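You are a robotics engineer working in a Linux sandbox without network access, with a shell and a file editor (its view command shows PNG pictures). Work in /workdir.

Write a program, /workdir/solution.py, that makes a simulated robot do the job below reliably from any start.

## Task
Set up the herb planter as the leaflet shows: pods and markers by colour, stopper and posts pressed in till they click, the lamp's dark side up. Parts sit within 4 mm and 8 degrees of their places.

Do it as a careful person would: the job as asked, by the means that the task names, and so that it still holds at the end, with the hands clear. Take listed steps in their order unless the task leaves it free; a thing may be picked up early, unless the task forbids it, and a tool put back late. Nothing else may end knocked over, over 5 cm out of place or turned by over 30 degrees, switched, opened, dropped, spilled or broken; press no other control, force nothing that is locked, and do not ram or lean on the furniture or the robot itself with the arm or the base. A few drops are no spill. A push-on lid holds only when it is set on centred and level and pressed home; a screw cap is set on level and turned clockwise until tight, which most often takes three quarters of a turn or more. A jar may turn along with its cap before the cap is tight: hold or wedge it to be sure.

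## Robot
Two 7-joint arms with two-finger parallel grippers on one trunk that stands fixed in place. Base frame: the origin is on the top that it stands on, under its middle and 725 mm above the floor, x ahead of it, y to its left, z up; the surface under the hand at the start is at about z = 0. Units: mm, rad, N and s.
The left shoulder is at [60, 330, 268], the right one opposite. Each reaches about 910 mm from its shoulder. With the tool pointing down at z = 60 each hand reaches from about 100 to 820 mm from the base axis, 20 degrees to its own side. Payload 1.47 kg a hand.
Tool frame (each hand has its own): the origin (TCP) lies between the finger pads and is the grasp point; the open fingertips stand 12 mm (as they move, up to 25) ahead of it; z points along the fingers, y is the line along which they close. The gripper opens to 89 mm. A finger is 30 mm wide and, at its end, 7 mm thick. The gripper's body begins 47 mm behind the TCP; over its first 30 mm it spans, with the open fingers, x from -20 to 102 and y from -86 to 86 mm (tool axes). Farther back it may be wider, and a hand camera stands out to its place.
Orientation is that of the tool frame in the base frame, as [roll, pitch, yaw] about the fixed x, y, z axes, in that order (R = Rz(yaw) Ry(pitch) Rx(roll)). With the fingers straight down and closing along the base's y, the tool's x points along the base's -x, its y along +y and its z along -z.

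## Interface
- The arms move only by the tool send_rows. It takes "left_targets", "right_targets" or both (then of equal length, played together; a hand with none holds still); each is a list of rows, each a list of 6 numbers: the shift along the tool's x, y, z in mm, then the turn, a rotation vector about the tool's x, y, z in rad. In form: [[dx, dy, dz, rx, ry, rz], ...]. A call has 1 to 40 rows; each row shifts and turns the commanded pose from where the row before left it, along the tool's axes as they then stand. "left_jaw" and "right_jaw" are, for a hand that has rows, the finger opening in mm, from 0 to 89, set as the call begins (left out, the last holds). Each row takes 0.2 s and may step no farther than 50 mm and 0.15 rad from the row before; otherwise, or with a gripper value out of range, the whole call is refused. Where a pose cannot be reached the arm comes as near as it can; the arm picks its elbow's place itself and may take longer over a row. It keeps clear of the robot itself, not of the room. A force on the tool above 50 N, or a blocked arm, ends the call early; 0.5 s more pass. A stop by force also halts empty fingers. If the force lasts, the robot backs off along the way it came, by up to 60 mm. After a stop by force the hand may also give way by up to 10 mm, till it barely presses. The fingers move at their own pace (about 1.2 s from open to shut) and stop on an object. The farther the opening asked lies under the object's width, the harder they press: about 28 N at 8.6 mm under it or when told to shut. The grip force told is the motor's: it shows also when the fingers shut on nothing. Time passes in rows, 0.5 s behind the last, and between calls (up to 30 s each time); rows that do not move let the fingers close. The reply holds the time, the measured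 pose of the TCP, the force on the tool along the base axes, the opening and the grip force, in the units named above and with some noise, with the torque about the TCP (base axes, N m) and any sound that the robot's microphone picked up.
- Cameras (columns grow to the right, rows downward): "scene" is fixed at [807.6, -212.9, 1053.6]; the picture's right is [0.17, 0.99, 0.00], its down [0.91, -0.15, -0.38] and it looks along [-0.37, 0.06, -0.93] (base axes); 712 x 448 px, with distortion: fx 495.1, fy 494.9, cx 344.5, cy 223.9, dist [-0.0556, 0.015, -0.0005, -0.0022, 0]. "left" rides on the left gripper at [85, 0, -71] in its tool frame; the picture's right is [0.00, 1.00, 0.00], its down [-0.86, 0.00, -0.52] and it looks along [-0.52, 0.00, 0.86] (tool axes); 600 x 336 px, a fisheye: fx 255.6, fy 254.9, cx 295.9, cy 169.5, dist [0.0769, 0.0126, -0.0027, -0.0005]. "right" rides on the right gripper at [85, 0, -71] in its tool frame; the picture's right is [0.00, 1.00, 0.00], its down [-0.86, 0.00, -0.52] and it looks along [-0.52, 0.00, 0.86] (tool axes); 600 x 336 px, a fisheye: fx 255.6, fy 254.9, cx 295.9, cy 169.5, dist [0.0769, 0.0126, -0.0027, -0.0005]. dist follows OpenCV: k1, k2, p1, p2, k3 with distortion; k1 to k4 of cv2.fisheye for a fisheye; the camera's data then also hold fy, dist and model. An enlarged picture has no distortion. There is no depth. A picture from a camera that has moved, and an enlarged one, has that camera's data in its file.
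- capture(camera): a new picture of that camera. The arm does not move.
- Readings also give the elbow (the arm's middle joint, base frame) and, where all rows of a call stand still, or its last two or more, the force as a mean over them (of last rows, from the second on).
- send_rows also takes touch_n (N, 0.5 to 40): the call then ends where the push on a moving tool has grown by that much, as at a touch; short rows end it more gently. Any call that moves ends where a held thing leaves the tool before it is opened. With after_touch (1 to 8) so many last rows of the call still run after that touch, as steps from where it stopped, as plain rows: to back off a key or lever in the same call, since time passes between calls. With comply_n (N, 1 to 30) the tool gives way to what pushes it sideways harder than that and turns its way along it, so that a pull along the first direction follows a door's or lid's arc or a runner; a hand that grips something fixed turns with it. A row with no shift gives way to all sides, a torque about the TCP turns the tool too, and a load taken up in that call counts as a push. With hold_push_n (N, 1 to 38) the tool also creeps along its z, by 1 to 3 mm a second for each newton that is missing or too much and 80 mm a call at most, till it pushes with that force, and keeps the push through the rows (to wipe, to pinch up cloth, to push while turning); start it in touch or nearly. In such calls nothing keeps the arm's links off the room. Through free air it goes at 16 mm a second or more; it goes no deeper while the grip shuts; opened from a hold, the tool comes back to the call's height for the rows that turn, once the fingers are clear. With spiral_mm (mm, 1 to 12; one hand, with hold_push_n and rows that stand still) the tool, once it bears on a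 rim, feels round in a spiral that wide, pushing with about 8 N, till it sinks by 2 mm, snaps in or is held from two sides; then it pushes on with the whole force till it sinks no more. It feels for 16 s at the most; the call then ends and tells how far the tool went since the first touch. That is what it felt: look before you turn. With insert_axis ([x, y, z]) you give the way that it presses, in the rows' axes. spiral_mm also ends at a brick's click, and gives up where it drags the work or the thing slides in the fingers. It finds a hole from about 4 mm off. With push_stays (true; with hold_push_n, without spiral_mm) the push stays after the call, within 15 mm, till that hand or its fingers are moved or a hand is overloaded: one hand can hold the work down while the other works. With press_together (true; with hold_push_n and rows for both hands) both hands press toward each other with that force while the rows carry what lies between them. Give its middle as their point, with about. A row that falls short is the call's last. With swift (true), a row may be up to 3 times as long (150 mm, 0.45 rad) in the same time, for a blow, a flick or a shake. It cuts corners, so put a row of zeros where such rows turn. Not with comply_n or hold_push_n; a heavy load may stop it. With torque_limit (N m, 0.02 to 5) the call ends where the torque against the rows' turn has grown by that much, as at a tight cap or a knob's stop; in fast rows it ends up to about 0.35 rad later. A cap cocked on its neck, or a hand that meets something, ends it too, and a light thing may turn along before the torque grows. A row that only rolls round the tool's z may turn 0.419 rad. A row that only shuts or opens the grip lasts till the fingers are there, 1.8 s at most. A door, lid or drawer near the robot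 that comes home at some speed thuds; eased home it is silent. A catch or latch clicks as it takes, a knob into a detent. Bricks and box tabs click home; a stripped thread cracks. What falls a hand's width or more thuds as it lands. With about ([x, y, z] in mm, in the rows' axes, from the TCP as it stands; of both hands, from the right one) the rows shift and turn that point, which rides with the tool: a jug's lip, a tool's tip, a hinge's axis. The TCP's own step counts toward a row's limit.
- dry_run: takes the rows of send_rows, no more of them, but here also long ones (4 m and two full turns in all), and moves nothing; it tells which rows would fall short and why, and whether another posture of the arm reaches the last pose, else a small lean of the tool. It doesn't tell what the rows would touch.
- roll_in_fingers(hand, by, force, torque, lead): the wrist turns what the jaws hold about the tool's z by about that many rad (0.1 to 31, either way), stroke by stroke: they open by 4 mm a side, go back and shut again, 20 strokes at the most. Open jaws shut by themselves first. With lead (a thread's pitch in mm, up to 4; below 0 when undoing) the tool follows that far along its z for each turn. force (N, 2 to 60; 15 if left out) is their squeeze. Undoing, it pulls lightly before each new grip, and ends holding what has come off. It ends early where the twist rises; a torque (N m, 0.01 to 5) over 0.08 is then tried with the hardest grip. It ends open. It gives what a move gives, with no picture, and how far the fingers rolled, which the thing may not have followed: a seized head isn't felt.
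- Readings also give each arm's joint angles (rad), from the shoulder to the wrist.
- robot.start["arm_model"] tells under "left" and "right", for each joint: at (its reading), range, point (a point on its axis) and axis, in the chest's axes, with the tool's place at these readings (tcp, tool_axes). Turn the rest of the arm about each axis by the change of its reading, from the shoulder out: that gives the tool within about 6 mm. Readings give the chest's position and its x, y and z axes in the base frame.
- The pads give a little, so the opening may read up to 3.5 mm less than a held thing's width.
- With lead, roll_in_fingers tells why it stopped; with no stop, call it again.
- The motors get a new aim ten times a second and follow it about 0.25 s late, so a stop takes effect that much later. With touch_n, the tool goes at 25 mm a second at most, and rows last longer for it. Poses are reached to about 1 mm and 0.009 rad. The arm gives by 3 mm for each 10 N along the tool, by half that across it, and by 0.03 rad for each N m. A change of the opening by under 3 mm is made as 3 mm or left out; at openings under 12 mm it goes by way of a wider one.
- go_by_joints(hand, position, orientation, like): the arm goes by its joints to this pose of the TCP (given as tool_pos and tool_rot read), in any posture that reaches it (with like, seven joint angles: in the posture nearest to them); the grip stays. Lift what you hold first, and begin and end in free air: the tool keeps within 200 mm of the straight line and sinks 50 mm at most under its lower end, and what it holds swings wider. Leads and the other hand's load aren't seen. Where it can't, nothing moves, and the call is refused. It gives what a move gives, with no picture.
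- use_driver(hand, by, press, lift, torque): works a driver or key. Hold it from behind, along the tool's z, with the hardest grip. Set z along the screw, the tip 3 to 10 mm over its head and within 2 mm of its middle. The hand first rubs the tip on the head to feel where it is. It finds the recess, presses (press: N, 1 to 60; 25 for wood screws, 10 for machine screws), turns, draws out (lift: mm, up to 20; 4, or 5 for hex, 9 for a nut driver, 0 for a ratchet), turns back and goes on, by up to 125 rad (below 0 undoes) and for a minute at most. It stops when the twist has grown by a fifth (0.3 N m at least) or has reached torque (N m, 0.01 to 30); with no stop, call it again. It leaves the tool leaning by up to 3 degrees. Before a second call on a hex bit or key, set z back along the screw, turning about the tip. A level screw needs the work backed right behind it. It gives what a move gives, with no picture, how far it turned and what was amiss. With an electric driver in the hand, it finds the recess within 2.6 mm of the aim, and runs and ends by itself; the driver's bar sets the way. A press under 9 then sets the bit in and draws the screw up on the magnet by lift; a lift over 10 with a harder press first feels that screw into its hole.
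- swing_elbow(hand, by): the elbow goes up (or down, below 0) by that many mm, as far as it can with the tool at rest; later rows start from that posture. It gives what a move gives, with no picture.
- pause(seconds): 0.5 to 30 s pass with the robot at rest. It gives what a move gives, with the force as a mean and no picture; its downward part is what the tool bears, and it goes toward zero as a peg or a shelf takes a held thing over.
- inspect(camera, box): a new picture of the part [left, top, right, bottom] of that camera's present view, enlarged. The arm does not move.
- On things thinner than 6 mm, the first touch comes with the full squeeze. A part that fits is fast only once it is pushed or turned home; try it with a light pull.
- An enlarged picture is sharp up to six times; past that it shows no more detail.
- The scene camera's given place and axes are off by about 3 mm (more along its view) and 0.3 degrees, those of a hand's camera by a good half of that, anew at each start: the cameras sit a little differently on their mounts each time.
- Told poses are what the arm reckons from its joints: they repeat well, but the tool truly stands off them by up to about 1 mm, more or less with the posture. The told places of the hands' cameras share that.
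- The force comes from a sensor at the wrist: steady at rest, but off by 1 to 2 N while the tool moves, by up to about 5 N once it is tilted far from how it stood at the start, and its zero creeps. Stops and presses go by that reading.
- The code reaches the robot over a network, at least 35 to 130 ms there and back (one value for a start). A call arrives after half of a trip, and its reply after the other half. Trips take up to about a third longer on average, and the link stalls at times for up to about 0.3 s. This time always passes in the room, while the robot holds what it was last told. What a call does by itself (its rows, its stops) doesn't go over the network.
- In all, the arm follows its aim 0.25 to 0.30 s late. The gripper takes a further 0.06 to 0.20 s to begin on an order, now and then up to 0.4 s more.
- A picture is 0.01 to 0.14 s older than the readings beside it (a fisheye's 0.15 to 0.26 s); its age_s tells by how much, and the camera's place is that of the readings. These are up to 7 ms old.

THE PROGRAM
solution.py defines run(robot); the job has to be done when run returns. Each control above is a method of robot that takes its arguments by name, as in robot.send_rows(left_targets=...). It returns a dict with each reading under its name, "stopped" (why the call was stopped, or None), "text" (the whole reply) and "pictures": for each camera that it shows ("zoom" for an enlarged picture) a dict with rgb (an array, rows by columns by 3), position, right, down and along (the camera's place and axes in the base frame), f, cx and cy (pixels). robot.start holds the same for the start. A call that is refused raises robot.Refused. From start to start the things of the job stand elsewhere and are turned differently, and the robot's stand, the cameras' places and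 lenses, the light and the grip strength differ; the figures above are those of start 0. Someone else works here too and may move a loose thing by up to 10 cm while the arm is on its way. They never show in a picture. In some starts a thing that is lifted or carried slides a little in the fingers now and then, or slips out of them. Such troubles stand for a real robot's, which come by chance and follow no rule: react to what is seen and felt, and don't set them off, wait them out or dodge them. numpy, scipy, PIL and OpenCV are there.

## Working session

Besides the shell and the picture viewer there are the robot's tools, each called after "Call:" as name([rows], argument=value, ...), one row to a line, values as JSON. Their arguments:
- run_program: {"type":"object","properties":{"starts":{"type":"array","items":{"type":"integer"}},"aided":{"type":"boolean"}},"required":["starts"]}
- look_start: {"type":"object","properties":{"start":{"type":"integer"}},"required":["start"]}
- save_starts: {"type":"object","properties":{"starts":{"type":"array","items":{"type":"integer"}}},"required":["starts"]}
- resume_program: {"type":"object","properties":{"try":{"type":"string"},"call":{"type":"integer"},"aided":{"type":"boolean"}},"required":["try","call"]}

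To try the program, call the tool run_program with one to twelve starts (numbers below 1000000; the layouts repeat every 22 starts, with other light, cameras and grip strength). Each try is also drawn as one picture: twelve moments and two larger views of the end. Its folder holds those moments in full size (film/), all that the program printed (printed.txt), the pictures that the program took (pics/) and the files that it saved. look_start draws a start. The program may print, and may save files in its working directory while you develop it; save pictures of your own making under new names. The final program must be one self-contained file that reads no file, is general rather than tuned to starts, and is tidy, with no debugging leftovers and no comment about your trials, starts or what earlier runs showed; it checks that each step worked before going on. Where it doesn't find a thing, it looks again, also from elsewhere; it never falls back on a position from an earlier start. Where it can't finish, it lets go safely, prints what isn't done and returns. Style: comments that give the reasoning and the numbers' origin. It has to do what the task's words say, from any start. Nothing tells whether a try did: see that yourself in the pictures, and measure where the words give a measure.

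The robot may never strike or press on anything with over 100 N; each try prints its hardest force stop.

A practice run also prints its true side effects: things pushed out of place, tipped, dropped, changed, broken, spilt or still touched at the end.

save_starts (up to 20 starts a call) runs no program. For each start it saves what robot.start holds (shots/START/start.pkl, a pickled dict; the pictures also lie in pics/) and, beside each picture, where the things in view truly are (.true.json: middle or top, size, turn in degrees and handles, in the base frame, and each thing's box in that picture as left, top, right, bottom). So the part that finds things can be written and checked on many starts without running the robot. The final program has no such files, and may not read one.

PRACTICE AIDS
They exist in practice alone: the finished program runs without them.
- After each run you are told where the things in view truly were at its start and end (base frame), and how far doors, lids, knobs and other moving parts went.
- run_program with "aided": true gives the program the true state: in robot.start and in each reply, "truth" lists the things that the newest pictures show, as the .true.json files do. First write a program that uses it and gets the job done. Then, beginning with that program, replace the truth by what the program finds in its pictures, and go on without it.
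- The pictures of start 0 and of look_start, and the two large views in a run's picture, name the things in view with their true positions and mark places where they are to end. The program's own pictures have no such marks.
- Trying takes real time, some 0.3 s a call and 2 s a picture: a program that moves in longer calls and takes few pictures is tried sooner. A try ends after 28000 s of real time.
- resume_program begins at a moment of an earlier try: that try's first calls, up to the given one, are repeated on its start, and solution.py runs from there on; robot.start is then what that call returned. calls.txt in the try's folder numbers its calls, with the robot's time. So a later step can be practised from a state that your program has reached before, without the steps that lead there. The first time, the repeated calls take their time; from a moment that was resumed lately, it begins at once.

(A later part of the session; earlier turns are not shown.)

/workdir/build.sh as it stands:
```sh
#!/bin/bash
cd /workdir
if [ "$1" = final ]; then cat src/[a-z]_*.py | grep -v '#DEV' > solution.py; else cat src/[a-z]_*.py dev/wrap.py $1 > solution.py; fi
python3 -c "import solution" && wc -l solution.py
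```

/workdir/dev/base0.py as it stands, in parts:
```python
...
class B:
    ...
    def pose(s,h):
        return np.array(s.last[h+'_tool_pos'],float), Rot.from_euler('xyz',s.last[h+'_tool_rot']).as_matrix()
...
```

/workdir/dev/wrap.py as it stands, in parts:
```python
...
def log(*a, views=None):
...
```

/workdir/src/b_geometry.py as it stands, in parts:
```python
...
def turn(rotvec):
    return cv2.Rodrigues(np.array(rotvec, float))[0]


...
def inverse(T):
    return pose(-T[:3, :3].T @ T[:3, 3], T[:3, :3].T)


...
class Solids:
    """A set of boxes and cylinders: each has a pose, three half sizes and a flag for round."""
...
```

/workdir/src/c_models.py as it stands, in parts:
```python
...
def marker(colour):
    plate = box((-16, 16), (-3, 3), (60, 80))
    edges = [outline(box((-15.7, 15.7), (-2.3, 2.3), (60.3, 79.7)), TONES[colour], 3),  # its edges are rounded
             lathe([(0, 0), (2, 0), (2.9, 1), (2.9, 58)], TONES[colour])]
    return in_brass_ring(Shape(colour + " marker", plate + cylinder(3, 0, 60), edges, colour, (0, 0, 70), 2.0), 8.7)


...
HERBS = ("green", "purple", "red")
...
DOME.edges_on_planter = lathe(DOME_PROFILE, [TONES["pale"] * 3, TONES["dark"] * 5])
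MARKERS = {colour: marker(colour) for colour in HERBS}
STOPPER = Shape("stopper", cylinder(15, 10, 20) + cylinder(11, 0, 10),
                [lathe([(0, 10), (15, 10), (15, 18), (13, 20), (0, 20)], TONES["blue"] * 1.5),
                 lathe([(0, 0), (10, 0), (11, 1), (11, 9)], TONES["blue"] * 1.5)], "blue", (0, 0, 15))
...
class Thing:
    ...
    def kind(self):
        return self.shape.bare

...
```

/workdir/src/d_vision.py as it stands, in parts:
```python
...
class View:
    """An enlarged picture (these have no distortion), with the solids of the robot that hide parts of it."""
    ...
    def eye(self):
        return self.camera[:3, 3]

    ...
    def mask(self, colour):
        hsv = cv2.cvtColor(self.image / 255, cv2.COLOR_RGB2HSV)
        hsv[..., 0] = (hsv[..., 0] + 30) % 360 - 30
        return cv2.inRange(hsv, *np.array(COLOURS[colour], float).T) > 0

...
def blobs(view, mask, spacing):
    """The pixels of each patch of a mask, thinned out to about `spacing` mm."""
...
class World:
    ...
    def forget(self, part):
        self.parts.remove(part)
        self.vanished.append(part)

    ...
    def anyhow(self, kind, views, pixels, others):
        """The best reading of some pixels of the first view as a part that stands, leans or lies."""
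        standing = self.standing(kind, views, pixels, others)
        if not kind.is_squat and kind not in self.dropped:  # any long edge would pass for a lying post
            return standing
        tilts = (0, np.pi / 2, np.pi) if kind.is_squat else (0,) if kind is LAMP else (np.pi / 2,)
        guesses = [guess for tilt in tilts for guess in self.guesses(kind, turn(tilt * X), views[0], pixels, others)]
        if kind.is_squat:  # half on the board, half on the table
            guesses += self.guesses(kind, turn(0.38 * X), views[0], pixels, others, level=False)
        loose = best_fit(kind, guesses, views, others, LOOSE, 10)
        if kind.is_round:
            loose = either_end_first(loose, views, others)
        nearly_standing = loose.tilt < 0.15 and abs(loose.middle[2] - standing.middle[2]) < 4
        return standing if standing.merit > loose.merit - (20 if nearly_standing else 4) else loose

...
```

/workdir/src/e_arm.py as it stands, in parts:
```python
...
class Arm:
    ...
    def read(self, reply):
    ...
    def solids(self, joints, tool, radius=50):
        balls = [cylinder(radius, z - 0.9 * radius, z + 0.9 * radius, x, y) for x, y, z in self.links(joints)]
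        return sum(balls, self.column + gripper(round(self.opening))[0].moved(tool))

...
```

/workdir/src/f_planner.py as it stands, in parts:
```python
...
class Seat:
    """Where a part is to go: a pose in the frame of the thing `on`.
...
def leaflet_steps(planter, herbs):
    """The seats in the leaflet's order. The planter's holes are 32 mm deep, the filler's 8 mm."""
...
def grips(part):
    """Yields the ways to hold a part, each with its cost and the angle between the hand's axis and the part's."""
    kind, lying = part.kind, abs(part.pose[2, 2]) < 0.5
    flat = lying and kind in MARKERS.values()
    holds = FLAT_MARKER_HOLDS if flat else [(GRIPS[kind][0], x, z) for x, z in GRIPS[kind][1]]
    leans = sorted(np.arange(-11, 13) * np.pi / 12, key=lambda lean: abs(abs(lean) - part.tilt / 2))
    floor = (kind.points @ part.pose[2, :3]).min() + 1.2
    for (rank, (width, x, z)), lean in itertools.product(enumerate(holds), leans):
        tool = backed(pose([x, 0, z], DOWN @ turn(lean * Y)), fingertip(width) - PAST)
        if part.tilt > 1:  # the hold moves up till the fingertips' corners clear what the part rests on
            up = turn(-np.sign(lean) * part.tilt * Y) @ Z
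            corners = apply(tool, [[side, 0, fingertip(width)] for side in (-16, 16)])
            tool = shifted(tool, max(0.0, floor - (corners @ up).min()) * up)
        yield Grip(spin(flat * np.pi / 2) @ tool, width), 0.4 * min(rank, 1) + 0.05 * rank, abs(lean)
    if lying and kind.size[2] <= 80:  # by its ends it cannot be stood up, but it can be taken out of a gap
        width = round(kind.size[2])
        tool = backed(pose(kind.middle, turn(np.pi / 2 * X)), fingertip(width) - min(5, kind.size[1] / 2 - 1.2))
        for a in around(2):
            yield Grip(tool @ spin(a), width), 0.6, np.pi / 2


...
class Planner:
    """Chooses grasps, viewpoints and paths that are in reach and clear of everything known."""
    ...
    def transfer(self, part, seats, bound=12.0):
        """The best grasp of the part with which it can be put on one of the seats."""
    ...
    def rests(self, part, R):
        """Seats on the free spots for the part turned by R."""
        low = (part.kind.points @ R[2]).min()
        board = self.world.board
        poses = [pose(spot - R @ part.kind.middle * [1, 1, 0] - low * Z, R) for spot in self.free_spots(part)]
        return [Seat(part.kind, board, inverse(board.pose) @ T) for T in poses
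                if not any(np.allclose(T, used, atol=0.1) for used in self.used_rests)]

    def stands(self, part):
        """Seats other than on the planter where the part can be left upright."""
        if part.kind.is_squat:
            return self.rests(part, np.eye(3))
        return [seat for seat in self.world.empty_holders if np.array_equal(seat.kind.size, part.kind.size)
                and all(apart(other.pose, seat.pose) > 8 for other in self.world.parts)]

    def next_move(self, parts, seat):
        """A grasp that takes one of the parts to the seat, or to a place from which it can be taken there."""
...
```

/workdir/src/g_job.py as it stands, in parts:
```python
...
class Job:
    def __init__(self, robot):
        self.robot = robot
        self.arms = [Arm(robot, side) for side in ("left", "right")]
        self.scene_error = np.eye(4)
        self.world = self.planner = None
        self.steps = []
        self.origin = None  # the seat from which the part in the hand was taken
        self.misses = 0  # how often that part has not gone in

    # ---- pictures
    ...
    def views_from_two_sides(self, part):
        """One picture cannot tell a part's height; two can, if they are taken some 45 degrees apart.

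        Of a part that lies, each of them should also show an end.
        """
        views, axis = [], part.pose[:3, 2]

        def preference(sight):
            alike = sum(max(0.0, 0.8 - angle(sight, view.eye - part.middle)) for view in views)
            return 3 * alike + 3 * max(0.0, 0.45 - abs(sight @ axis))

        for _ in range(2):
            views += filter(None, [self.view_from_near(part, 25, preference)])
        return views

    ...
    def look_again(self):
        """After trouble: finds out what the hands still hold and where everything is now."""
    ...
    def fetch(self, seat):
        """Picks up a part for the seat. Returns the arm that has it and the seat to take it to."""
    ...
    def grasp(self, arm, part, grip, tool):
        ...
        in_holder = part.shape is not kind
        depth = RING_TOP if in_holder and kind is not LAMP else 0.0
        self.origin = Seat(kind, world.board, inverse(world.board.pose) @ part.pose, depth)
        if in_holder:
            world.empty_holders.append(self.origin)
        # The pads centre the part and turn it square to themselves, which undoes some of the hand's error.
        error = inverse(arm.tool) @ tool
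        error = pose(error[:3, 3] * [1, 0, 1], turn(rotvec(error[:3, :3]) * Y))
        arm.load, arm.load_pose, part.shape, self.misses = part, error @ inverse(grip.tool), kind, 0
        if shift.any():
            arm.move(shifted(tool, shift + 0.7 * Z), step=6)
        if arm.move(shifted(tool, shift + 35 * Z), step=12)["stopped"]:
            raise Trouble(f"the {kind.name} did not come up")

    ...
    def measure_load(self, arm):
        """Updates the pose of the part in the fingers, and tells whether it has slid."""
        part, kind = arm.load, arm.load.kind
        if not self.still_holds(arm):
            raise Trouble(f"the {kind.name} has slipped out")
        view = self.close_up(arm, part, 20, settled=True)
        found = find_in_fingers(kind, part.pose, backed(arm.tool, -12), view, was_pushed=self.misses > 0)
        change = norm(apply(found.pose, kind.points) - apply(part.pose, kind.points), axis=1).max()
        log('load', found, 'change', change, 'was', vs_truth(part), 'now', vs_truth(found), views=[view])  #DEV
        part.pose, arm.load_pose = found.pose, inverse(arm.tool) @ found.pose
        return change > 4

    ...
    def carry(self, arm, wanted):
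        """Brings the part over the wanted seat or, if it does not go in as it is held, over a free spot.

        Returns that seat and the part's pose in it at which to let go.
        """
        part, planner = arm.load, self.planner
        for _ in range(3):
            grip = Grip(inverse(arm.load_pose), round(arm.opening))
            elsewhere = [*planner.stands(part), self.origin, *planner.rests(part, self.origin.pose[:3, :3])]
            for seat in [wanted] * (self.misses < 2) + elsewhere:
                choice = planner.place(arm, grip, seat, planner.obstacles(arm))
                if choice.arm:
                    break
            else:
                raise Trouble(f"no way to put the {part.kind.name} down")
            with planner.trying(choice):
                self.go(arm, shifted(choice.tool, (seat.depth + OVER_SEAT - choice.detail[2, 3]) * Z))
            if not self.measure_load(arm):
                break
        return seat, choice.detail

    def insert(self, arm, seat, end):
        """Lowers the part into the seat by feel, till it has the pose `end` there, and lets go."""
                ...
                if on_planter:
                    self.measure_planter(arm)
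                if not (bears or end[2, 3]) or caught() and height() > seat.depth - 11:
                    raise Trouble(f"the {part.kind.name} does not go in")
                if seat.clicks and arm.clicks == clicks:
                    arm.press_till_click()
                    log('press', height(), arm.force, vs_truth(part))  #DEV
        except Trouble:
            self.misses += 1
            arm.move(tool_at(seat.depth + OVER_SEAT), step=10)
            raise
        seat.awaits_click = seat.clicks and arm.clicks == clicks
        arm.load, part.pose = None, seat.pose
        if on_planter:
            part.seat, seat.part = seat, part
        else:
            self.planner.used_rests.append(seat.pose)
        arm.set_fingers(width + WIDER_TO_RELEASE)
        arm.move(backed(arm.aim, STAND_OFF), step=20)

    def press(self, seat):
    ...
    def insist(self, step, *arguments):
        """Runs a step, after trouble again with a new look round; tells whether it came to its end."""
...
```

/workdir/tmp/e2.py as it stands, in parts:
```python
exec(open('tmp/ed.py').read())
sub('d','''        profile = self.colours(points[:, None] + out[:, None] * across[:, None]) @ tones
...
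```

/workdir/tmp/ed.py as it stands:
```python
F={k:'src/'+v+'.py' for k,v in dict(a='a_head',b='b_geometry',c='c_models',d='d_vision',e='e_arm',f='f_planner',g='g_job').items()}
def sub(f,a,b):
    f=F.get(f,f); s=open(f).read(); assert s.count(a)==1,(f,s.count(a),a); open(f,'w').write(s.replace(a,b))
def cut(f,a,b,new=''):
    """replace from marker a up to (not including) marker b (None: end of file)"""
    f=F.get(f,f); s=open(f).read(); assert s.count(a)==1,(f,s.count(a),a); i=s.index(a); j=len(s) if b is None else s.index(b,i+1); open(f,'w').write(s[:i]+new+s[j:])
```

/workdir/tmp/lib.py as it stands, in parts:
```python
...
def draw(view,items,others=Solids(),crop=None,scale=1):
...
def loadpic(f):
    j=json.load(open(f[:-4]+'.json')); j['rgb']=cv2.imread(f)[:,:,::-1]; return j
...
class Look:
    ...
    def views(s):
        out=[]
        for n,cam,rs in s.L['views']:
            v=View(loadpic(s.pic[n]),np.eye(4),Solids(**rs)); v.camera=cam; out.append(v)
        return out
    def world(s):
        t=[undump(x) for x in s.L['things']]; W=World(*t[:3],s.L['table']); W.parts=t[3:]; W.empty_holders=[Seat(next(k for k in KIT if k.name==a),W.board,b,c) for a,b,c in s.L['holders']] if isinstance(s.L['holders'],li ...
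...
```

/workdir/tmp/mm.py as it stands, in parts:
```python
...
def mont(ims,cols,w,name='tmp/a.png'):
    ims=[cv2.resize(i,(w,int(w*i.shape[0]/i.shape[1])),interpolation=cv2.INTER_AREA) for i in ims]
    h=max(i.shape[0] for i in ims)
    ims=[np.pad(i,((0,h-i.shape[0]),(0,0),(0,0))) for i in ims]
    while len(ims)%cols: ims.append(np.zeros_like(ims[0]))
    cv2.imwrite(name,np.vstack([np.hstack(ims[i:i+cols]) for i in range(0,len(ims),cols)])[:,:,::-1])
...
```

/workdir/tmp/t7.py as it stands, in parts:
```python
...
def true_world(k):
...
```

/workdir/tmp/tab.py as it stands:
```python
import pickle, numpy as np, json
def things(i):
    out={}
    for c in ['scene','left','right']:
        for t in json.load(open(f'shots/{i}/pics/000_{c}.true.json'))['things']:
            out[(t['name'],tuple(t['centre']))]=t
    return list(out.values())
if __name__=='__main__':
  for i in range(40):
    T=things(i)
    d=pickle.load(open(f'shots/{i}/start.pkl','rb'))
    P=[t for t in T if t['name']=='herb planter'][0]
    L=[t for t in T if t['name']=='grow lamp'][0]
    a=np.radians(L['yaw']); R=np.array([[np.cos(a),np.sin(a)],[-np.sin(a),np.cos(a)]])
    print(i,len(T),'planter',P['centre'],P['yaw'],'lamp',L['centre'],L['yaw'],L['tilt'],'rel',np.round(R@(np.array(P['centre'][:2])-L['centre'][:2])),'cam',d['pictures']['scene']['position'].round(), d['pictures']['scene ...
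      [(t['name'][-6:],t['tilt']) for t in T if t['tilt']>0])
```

View /workdir/tmp/o.png

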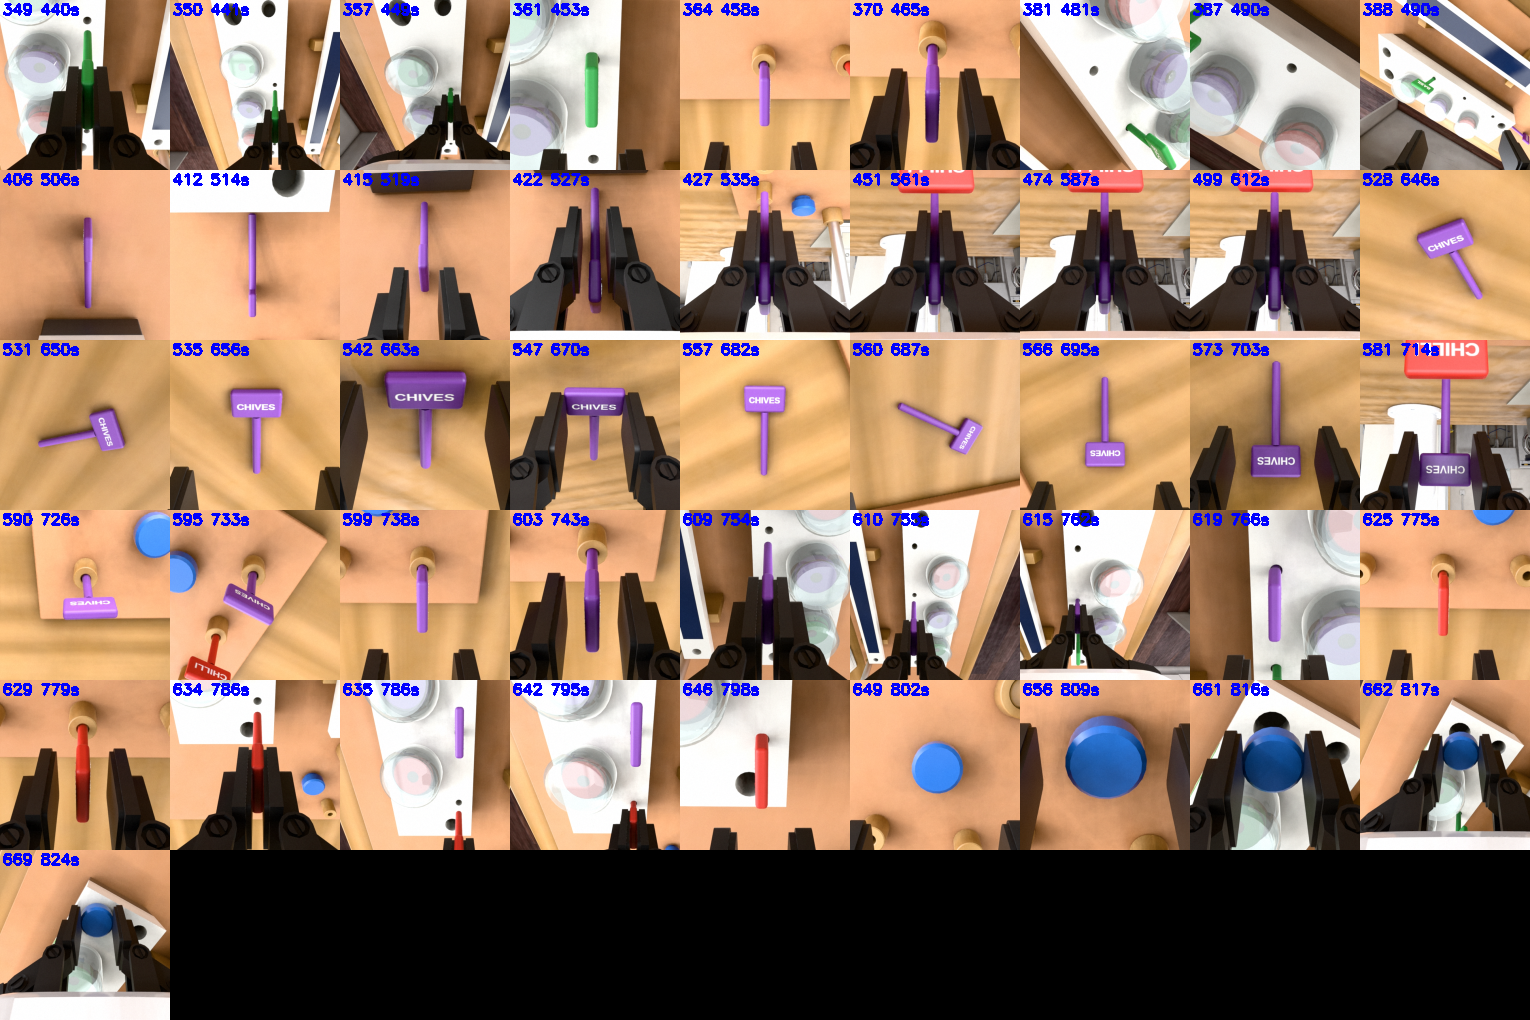

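```bash
cd /workdir && cat > tmp/e1.py <<'E'
exec(open('tmp/ed.py').read())
sub('d','''        guesses = [guess for tilt in tilts for guess in self.guesses(kind, turn(tilt * X), views[0], pixels, others)]
''','''        turns = [turn(tilt * X) for tilt in tilts] + [ON_EDGE] * (kind in MARKERS.values())
        guesses = [guess for R in turns for guess in self.guesses(kind, R, views[0], pixels, others)]
''')
sub('c','''MARKERS = {colour: marker(colour) for colour in HERBS}
''','''MARKERS = {colour: marker(colour) for colour in HERBS}
ON_EDGE = turn(np.arctan2(60, 13) * Y)  # a marker can also rest on its tip and a corner of its plate
''')
sub('f','''    flat = lying and kind in MARKERS.values()
''','''    flat = kind in MARKERS.values() and abs(part.pose[2, 1]) > 0.7
''')
sub('g','''        self.misses = 0  # how often that part has not gone in
''','''        self.misses = []  # for each time that part has not gone in, the thing whose hole it missed
''')
sub('g','error @ inverse(grip.tool), kind, 0','error @ inverse(grip.tool), kind, []')
sub('g','was_pushed=self.misses > 0','was_pushed=bool(self.misses)')
sub('g','''            elsewhere = [*planner.stands(part), self.origin, *planner.rests(part, self.origin.pose[:3, :3])]
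            for seat in [wanted] * (self.misses < 2) + elsewhere:
''','''            seats = [wanted, *planner.stands(part), self.origin, *planner.rests(part, self.origin.pose[:3, :3])]
            for seat in (seat for seat in seats if not seat.depth or self.misses.count(seat.on) < 2):
''')
sub('g','''            self.misses += 1
''','''            self.misses.append(seat.on)
''')
sub('g','''            self.planner.used_rests.append(seat.pose)
''','''            self.planner.used_rests.append(seat.pose)
            if not (seat.depth or part.kind.is_squat):  # without a holder it may fall over
                self.world.dropped.add(part.kind)
''')
E
python3 tmp/e1.py && ./build.sh && cat > tmp/d9.py <<'E'
from t7 import *
import os
d='runs/030_start227'
calls=[l.split() for l in open(d+'/calls.txt') if l[0].isdigit()]
pic=dict(zip([int(c[0]) for c in calls if c[3]=='inspect'],sorted(glob.glob(d+'/pics/*zoom.png'),key=lambda f:int(os.path.basename(f).split('_')[0]))))
W,arms=true_world(7); k=MARKERS['purple']; W.dropped.add(k)
seats=leaflet_steps(W.planter,HERBS)
for s in seats[:10]:
    p=[p for p in W.parts if p.kind is s.kind and not p.seat][0]
    if p.shape is not p.kind: W.empty_holders.append(Seat(p.kind,W.board,inverse(W.board.pose)@p.pose,20.))
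    p.seat=s; p.pose=s.pose; p.shape=p.kind
p=[p for p in W.parts if p.kind is k][0]; W.empty_holders.append(Seat(p.kind,W.board,inverse(W.board.pose)@p.pose,20.)); W.parts.remove(p)
ims=[]
for ns in ((406,412),(528,531),(557,560)):
    V=[View(loadpic(pic[n]),np.eye(4),Solids()) for n in ns]
    px=max(blobs(V[0],V[0].mask('purple'),2),key=len); t=time.time()
    f=W.anyhow(k,V,px,W.solids()); print(ns,f.share,f.samples,f.middle,f.pose[2,:3],time.time()-t)
    ims+=[draw(v,[(f.shape,f.pose)]) for v in V]
    W.parts.append(f); P=Planner(W,arms); P.unseen=Solids(); m=P.next_move([f],seats[10]); W.parts.remove(f)
    print('  ',m.cost,m.arm and (m.detail.seat is seats[10],m.detail.seat.depth,m.tool[:3,2],m.detail.grip.width,m.detail.grip.tool[:3,3]))
mont(ims,6,250,'tmp/o.png')
E
python3 tmp/d9.py; cat dev/drop.py
```

```text
2107 solution.py
(406, 412) 0.7228037030645608 147 [528.47 164.65  22.43] [-0.9  -0.01  0.43] 0.20232820510864258
   1.9830094075740854 (True, 32, array([ 0.  , -0.57, -0.82]), 6, array([-7.34,  0.  , 84.71]))
(528, 531) 0.9421453074807143 156 [234.44 490.82  -1.06] [ 0.  1. -0.] 0.2004389762878418
   inf None
(557, 560) 0.958416738176521 154 [521.3  387.21  -1.33] [ 0.  1. -0.] 0.2073807716369629
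   inf None
# practice only: lets go of some parts on the way, to try the recovery
DROP = dict(WORDS)
_travel = Arm.travel; RNG = [None]; DONE = set()
def _t(self, rise, across, descent, jaw=None):
    if RNG[0] is None: RNG[0] = np.random.default_rng(int(np.sum(self.robot.start['pictures']['scene']['rgb'], dtype=np.int64)))
    rng = RNG[0]
    if self.load:
        w = self.load.kind.name.split()[-1]
        if w not in DONE and rng.random() < DROP.get(w, 0):
            DONE.add(w); rows = [s.tool for s in rise + across]
            n = int(rng.integers(1, min(len(rows), 10) + 1))
            self.send(rows[:n]); log('DROP', w, self.load.middle)
            o = self.opening
            self.set_fingers(min(89, o + 8)); self.set_fingers(0)
            raise Trouble('test drop')
    return _travel(self, rise, across, descent, jaw)
Arm.travel = _t
def _run(robot):
    job = Job(robot); job.insist(job.survey)
    for s in job.steps:
        if not job.insist(job.fill, s): log('GAVE UP', s.kind.name); print('GAVE UP', s.kind.name); break
    job.insist(job.withdraw)
```

View /workdir/tmp/o.png

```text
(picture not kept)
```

```bash
cd /workdir && grep -n "ON_EDGE" src/*.py | cut -c1-80 && cat > tmp/e1.py <<'E'
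exec(open('tmp/ed.py').read())
sub('g','''        Of a part that lies, each of them should also show an end.
        """
        views, axis = [], part.pose[:3, 2]
''','''        Each of them should also show an end of a round part, or the face of a marker.
        """
        views, axis = [], part.pose[:3, 2 if part.kind.is_round else 1]
''')
E
python3 tmp/e1.py && cat > dev/edge.py <<'E'
# practice only: lays markers on their edge, forgets them, and lets the job recover
def _run(robot):
    job = Job(robot); job.insist(job.survey); W, P = job.world, job.planner
    job.steps = [s for s in job.steps if s.kind in MARKERS.values()]
    rng = np.random.default_rng(int(np.sum(robot.start['pictures']['scene']['rgb'], dtype=np.int64)))
    for s in job.steps:
        part = next(p for p in W.parts if p.kind is s.kind)
        for _ in range(12):
            rests = P.rests(part, turn(rng.uniform(0, 6.28) * Z) @ ON_EDGE)[:3]
            m = P.transfer(part, rests, 4)
            if m.arm: break
        if m.arm:
            try:
                arm, rest = job.fetch(m.detail.seat); job.insert(arm, *job.carry(arm, rest))
                log('DROP on edge', part.middle, part.pose[2, :3]); W.forget(part); job.look_again()
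            except Trouble as t: log('TROUBLE in set-up', t); job.look_again()
        if not job.insist(job.fill, s): log('GAVE UP', s.kind.name); print('GAVE UP', s.kind.name); break
    job.insist(job.withdraw)
E
./build.sh dev/edge.py
```

```text
src/c_models.py:155:ON_EDGE = turn(np.arctan2(60, 13) * Y)  # a marker can also 
src/d_vision.py:364:        turns = [turn(tilt * X) for tilt in tilts] + [ON_EDG
2125 solution.py
```

Call:
run_program(starts=[7,10,3,0], aided=true)

```text
start 7: the program ran to its end; ended at 976 s after 762 calls; force stops 0; side effects: herb marker basil on the floor; picture: runs/032_start7/film.png
truly, at the start (base frame, mm): herb planter middle [533.0, -32.0, 42.0], turned 90.0 degrees; seed basket middle [572.0, -349.0, 34.0], turned -68.0 degrees; green seed pod middle [452.0, -262.0, 36.0], turned 46.0 degrees; seedling dome middle [650.0, -18.0, 31.0], turned -129.0 degrees; green herb marker middle [396.0, 267.0, 52.0], turned 90.0 degrees; seed basket middle [427.0, -435.0, 22.0], turned 111.0 degrees; purple seed pod middle [461.0, 168.0, 36.0], turned 90.0 degrees; seedling dome middle [539.0, 166.0, 31.0], turned -17.0 degrees; purple herb marker middle [520.0, 268.0, 52.0], turned 90.0 degrees; seed basket middle [389.0, -268.0, 34.0], turned 90.0 degrees; red seed pod middle [583.0, -218.0, 36.0], turned -62.0 degrees; seedling dome middle [662.0, 68.0, 28.0], turned -162.0 degrees; red herb marker middle [458.0, 267.0, 52.0], turned 90.0 degrees; grow lamp middle [413.0, -33.0, 59.0], turned 90.0 degrees; filler stopper middle [426.0, 217.0, 22.0], turned 90.0 degrees; lamp post middle [384.0, -213.0, 79.0], turned 90.0 degrees
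truly, at the end (base frame, mm): herb planter middle [533.0, -32.0, 42.0], turned 90.0 degrees; seed basket middle [572.0, -349.0, 34.0], turned -68.0 degrees; green seed pod middle [452.0, -262.0, 36.0], turned 46.0 degrees; seedling dome middle [650.0, -18.0, 31.0], turned -129.0 degrees; green herb marker middle [1071.0, 433.0, -722.0], turned -16.0 degrees; seed basket middle [427.0, -435.0, 22.0], turned 111.0 degrees; purple seed pod middle [461.0, 168.0, 36.0], turned 90.0 degrees; seedling dome middle [539.0, 166.0, 31.0], turned -17.0 degrees; purple herb marker middle [520.0, 268.0, 52.0], turned 90.0 degrees; seed basket middle [389.0, -268.0, 34.0], turned 90.0 degrees; red seed pod middle [583.0, -218.0, 36.0], turned -62.0 degrees; seedling dome middle [662.0, 68.0, 28.0], turned -163.0 degrees; red herb marker middle [458.0, 268.0, 52.0], turned 90.0 degrees; grow lamp middle [413.0, -33.0, 59.0], turned 90.0 degrees; filler stopper middle [426.0, 217.0, 22.0], turned 90.0 degrees; lamp post middle [384.0, -213.0, 79.0], turned 90.0 degrees
Setback: the green marker does not go in.
Setback: the green marker does not go in.
Setback: the left hand was stopped on its way.
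Setback: no green marker is to be found.
Setback: no green marker is to be found.
Setback: no green marker is to be found.
Setback: no green marker is to be found.
Setback: no green marker is to be found.
Setback: no green marker is to be found.
GAVE UP green marker

start 10: the program ran to its end; ended at 608 s after 463 calls; force stops 0; side effects: none; picture: runs/032_start10/film.png
truly, at the start (base frame, mm): herb planter middle [535.0, 12.0, 42.0], turned 89.0 degrees; seed basket middle [488.0, -322.0, 34.0], turned 129.0 degrees; green seed pod middle [460.0, -221.0, 36.0], turned 89.0 degrees; seedling dome middle [658.0, 304.0, 31.0], turned 55.0 degrees; green herb marker middle [409.0, 316.0, 52.0], turned 89.0 degrees; seed basket middle [335.0, -373.0, 22.0], turned 166.0 degrees; purple seed pod middle [484.0, 201.0, 36.0], turned 87.0 degrees; seedling dome middle [649.0, 78.0, 31.0], turned -75.0 degrees; purple herb marker middle [533.0, 313.0, 52.0], turned 89.0 degrees; seed basket middle [626.0, -124.0, 34.0], turned -102.0 degrees; red seed pod middle [563.0, -197.0, 36.0], turned 26.0 degrees; seedling dome middle [611.0, 218.0, 31.0], turned -90.0 degrees; red herb marker middle [471.0, 314.0, 52.0], turned 89.0 degrees; grow lamp middle [416.0, 15.0, 59.0], turned 89.0 degrees; filler stopper middle [437.0, 265.0, 22.0], turned 89.0 degrees; lamp post middle [381.0, -164.0, 79.0], turned 89.0 degrees
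truly, at the end (base frame, mm): herb planter middle [536.0, 12.0, 42.0], turned 89.0 degrees; seed basket middle [488.0, -322.0, 34.0], turned 129.0 degrees; green seed pod middle [460.0, -221.0, 36.0], turned 89.0 degrees; seedling dome middle [658.0, 304.0, 31.0], turned 55.0 degrees; green herb marker middle [504.0, -22.0, 80.0], turned -92.0 degrees; seed basket middle [335.0, -373.0, 22.0], turned 166.0 degrees; purple seed pod middle [484.0, 201.0, 36.0], turned 87.0 degrees; seedling dome middle [649.0, 78.0, 31.0], turned -75.0 degrees; purple herb marker middle [505.0, 47.0, 80.0], turned 88.0 degrees; seed basket middle [626.0, -124.0, 34.0], turned -102.0 degrees; red seed pod middle [563.0, -197.0, 36.0], turned 26.0 degrees; seedling dome middle [611.0, 218.0, 31.0], turned -90.0 degrees; red herb marker middle [509.0, 117.0, 80.0], turned 88.0 degrees; grow lamp middle [416.0, 15.0, 59.0], turned 89.0 degrees; filler stopper middle [437.0, 265.0, 22.0], turned 89.0 degrees; lamp post middle [381.0, -164.0, 79.0], turned 89.0 degrees
Setback: the green marker does not go in.
Setback: the green marker does not go in.
Setback: the green marker cannot be taken from where it was found.

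start 3: the program ran to its end; ended at 1248 s after 989 calls; force stops 0; side effects: none; picture: runs/032_start3/film.png
truly, at the start (base frame, mm): herb planter middle [501.0, -34.0, 42.0], turned 92.0 degrees; seed basket middle [405.0, -424.0, 22.0], turned 168.0 degrees; green seed pod middle [459.0, -266.0, 36.0], turned 89.0 degrees; seedling dome middle [343.0, -70.0, 28.0], turned -13.0 degrees; green herb marker middle [406.0, 270.0, 52.0], turned 89.0 degrees; seed basket middle [484.0, -428.0, 22.0], turned -20.0 degrees; purple seed pod middle [446.0, 166.0, 36.0], turned 61.0 degrees; seedling dome middle [541.0, 189.0, 31.0], turned -23.0 degrees; purple herb marker middle [530.0, 268.0, 52.0], turned 89.0 degrees; seed basket middle [349.0, -284.0, 34.0], turned 68.0 degrees; red seed pod middle [619.0, -201.0, 36.0], turned 42.0 degrees; seedling dome middle [629.0, 25.0, 31.0], turned 153.0 degrees; red herb marker middle [468.0, 269.0, 52.0], turned 89.0 degrees; grow lamp middle [414.0, -30.0, 59.0], turned 89.0 degrees; filler stopper middle [434.0, 220.0, 22.0], turned 89.0 degrees; lamp post middle [380.0, -209.0, 79.0], turned 89.0 degrees
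truly, at the end (base frame, mm): herb planter middle [501.0, -34.0, 42.0], turned 92.0 degrees; seed basket middle [405.0, -424.0, 22.0], turned 168.0 degrees; green seed pod middle [459.0, -266.0, 36.0], turned 89.0 degrees; seedling dome middle [343.0, -70.0, 28.0], turned -13.0 degrees; green herb marker middle [412.0, 260.0, 15.0], turned 132.0 degrees; seed basket middle [484.0, -428.0, 22.0], turned -20.0 degrees; purple seed pod middle [446.0, 166.0, 36.0], turned 61.0 degrees; seedling dome middle [541.0, 189.0, 31.0], turned -23.0 degrees; purple herb marker middle [530.0, 268.0, 52.0], turned 89.0 degrees; seed basket middle [349.0, -284.0, 34.0], turned 68.0 degrees; red seed pod middle [619.0, -201.0, 36.0], turned 42.0 degrees; seedling dome middle [629.0, 25.0, 31.0], turned 153.0 degrees; red herb marker middle [468.0, 269.0, 52.0], turned 89.0 degrees; grow lamp middle [414.0, -30.0, 59.0], turned 89.0 degrees; filler stopper middle [434.0, 220.0, 22.0], turned 89.0 degrees; lamp post middle [380.0, -209.0, 79.0], turned 89.0 degrees
Setback: no green marker is to be found.
Setback: no green marker is to be found.
Setback: no green marker is to be found.
Setback: no green marker is to be found.
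Setback: no green marker is to be found.
Setback: no green marker is to be found.
Setback: no green marker is to be found.
Setback: no green marker is to be found.
Setback: no green marker is to be found.
GAVE UP green marker

start 0: the program ran to its end; ended at 364 s after 282 calls; force stops 0; side effects: none; picture: runs/032_start0/film.png
truly, at the start (base frame, mm): herb planter middle [481.0, -156.0, 42.0], turned 135.0 degrees; seed basket middle [692.0, -337.0, 34.0], turned 168.0 degrees; green seed pod middle [622.0, -363.0, 36.0], turned 163.0 degrees; seedling dome middle [474.0, 12.0, 31.0], turned 73.0 degrees; green herb marker middle [174.0, -38.0, 52.0], turned 135.0 degrees; seed basket middle [666.0, -527.0, 21.0], turned 48.0 degrees; purple seed pod middle [286.0, -36.0, 36.0], turned 103.0 degrees; seedling dome middle [306.0, 127.0, 31.0], turned 134.0 degrees; purple herb marker middle [262.0, 49.0, 52.0], turned 135.0 degrees; seed basket middle [544.0, -424.0, 34.0], turned 135.0 degrees; red seed pod middle [658.0, -216.0, 36.0], turned 73.0 degrees; seedling dome middle [374.0, 80.0, 31.0], turned -28.0 degrees; red herb marker middle [218.0, 6.0, 52.0], turned 135.0 degrees; grow lamp middle [396.0, -240.0, 59.0], turned 135.0 degrees; filler stopper middle [230.0, -53.0, 22.0], turned 135.0 degrees; lamp post middle [502.0, -389.0, 79.0], turned 135.0 degrees
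truly, at the end (base frame, mm): herb planter middle [481.0, -156.0, 42.0], turned 135.0 degrees; seed basket middle [692.0, -337.0, 34.0], turned 168.0 degrees; green seed pod middle [622.0, -363.0, 36.0], turned 163.0 degrees; seedling dome middle [474.0, 12.0, 31.0], turned 73.0 degrees; green herb marker middle [485.0, -202.0, 80.0], turned -45.0 degrees; seed basket middle [666.0, -527.0, 21.0], turned 48.0 degrees; purple seed pod middle [286.0, -36.0, 36.0], turned 103.0 degrees; seedling dome middle [306.0, 127.0, 31.0], turned 134.0 degrees; purple herb marker middle [435.0, -153.0, 80.0], turned -45.0 degrees; seed basket middle [544.0, -424.0, 34.0], turned 135.0 degrees; red seed pod middle [658.0, -216.0, 36.0], turned 73.0 degrees; seedling dome middle [374.0, 80.0, 31.0], turned -28.0 degrees; red herb marker middle [387.0, -103.0, 80.0], turned -45.0 degrees; grow lamp middle [396.0, -240.0, 59.0], turned 135.0 degrees; filler stopper middle [230.0, -53.0, 22.0], turned 135.0 degrees; lamp post middle [502.0, -389.0, 79.0], turned 135.0 degrees
Setback: no free path for the right hand.
```

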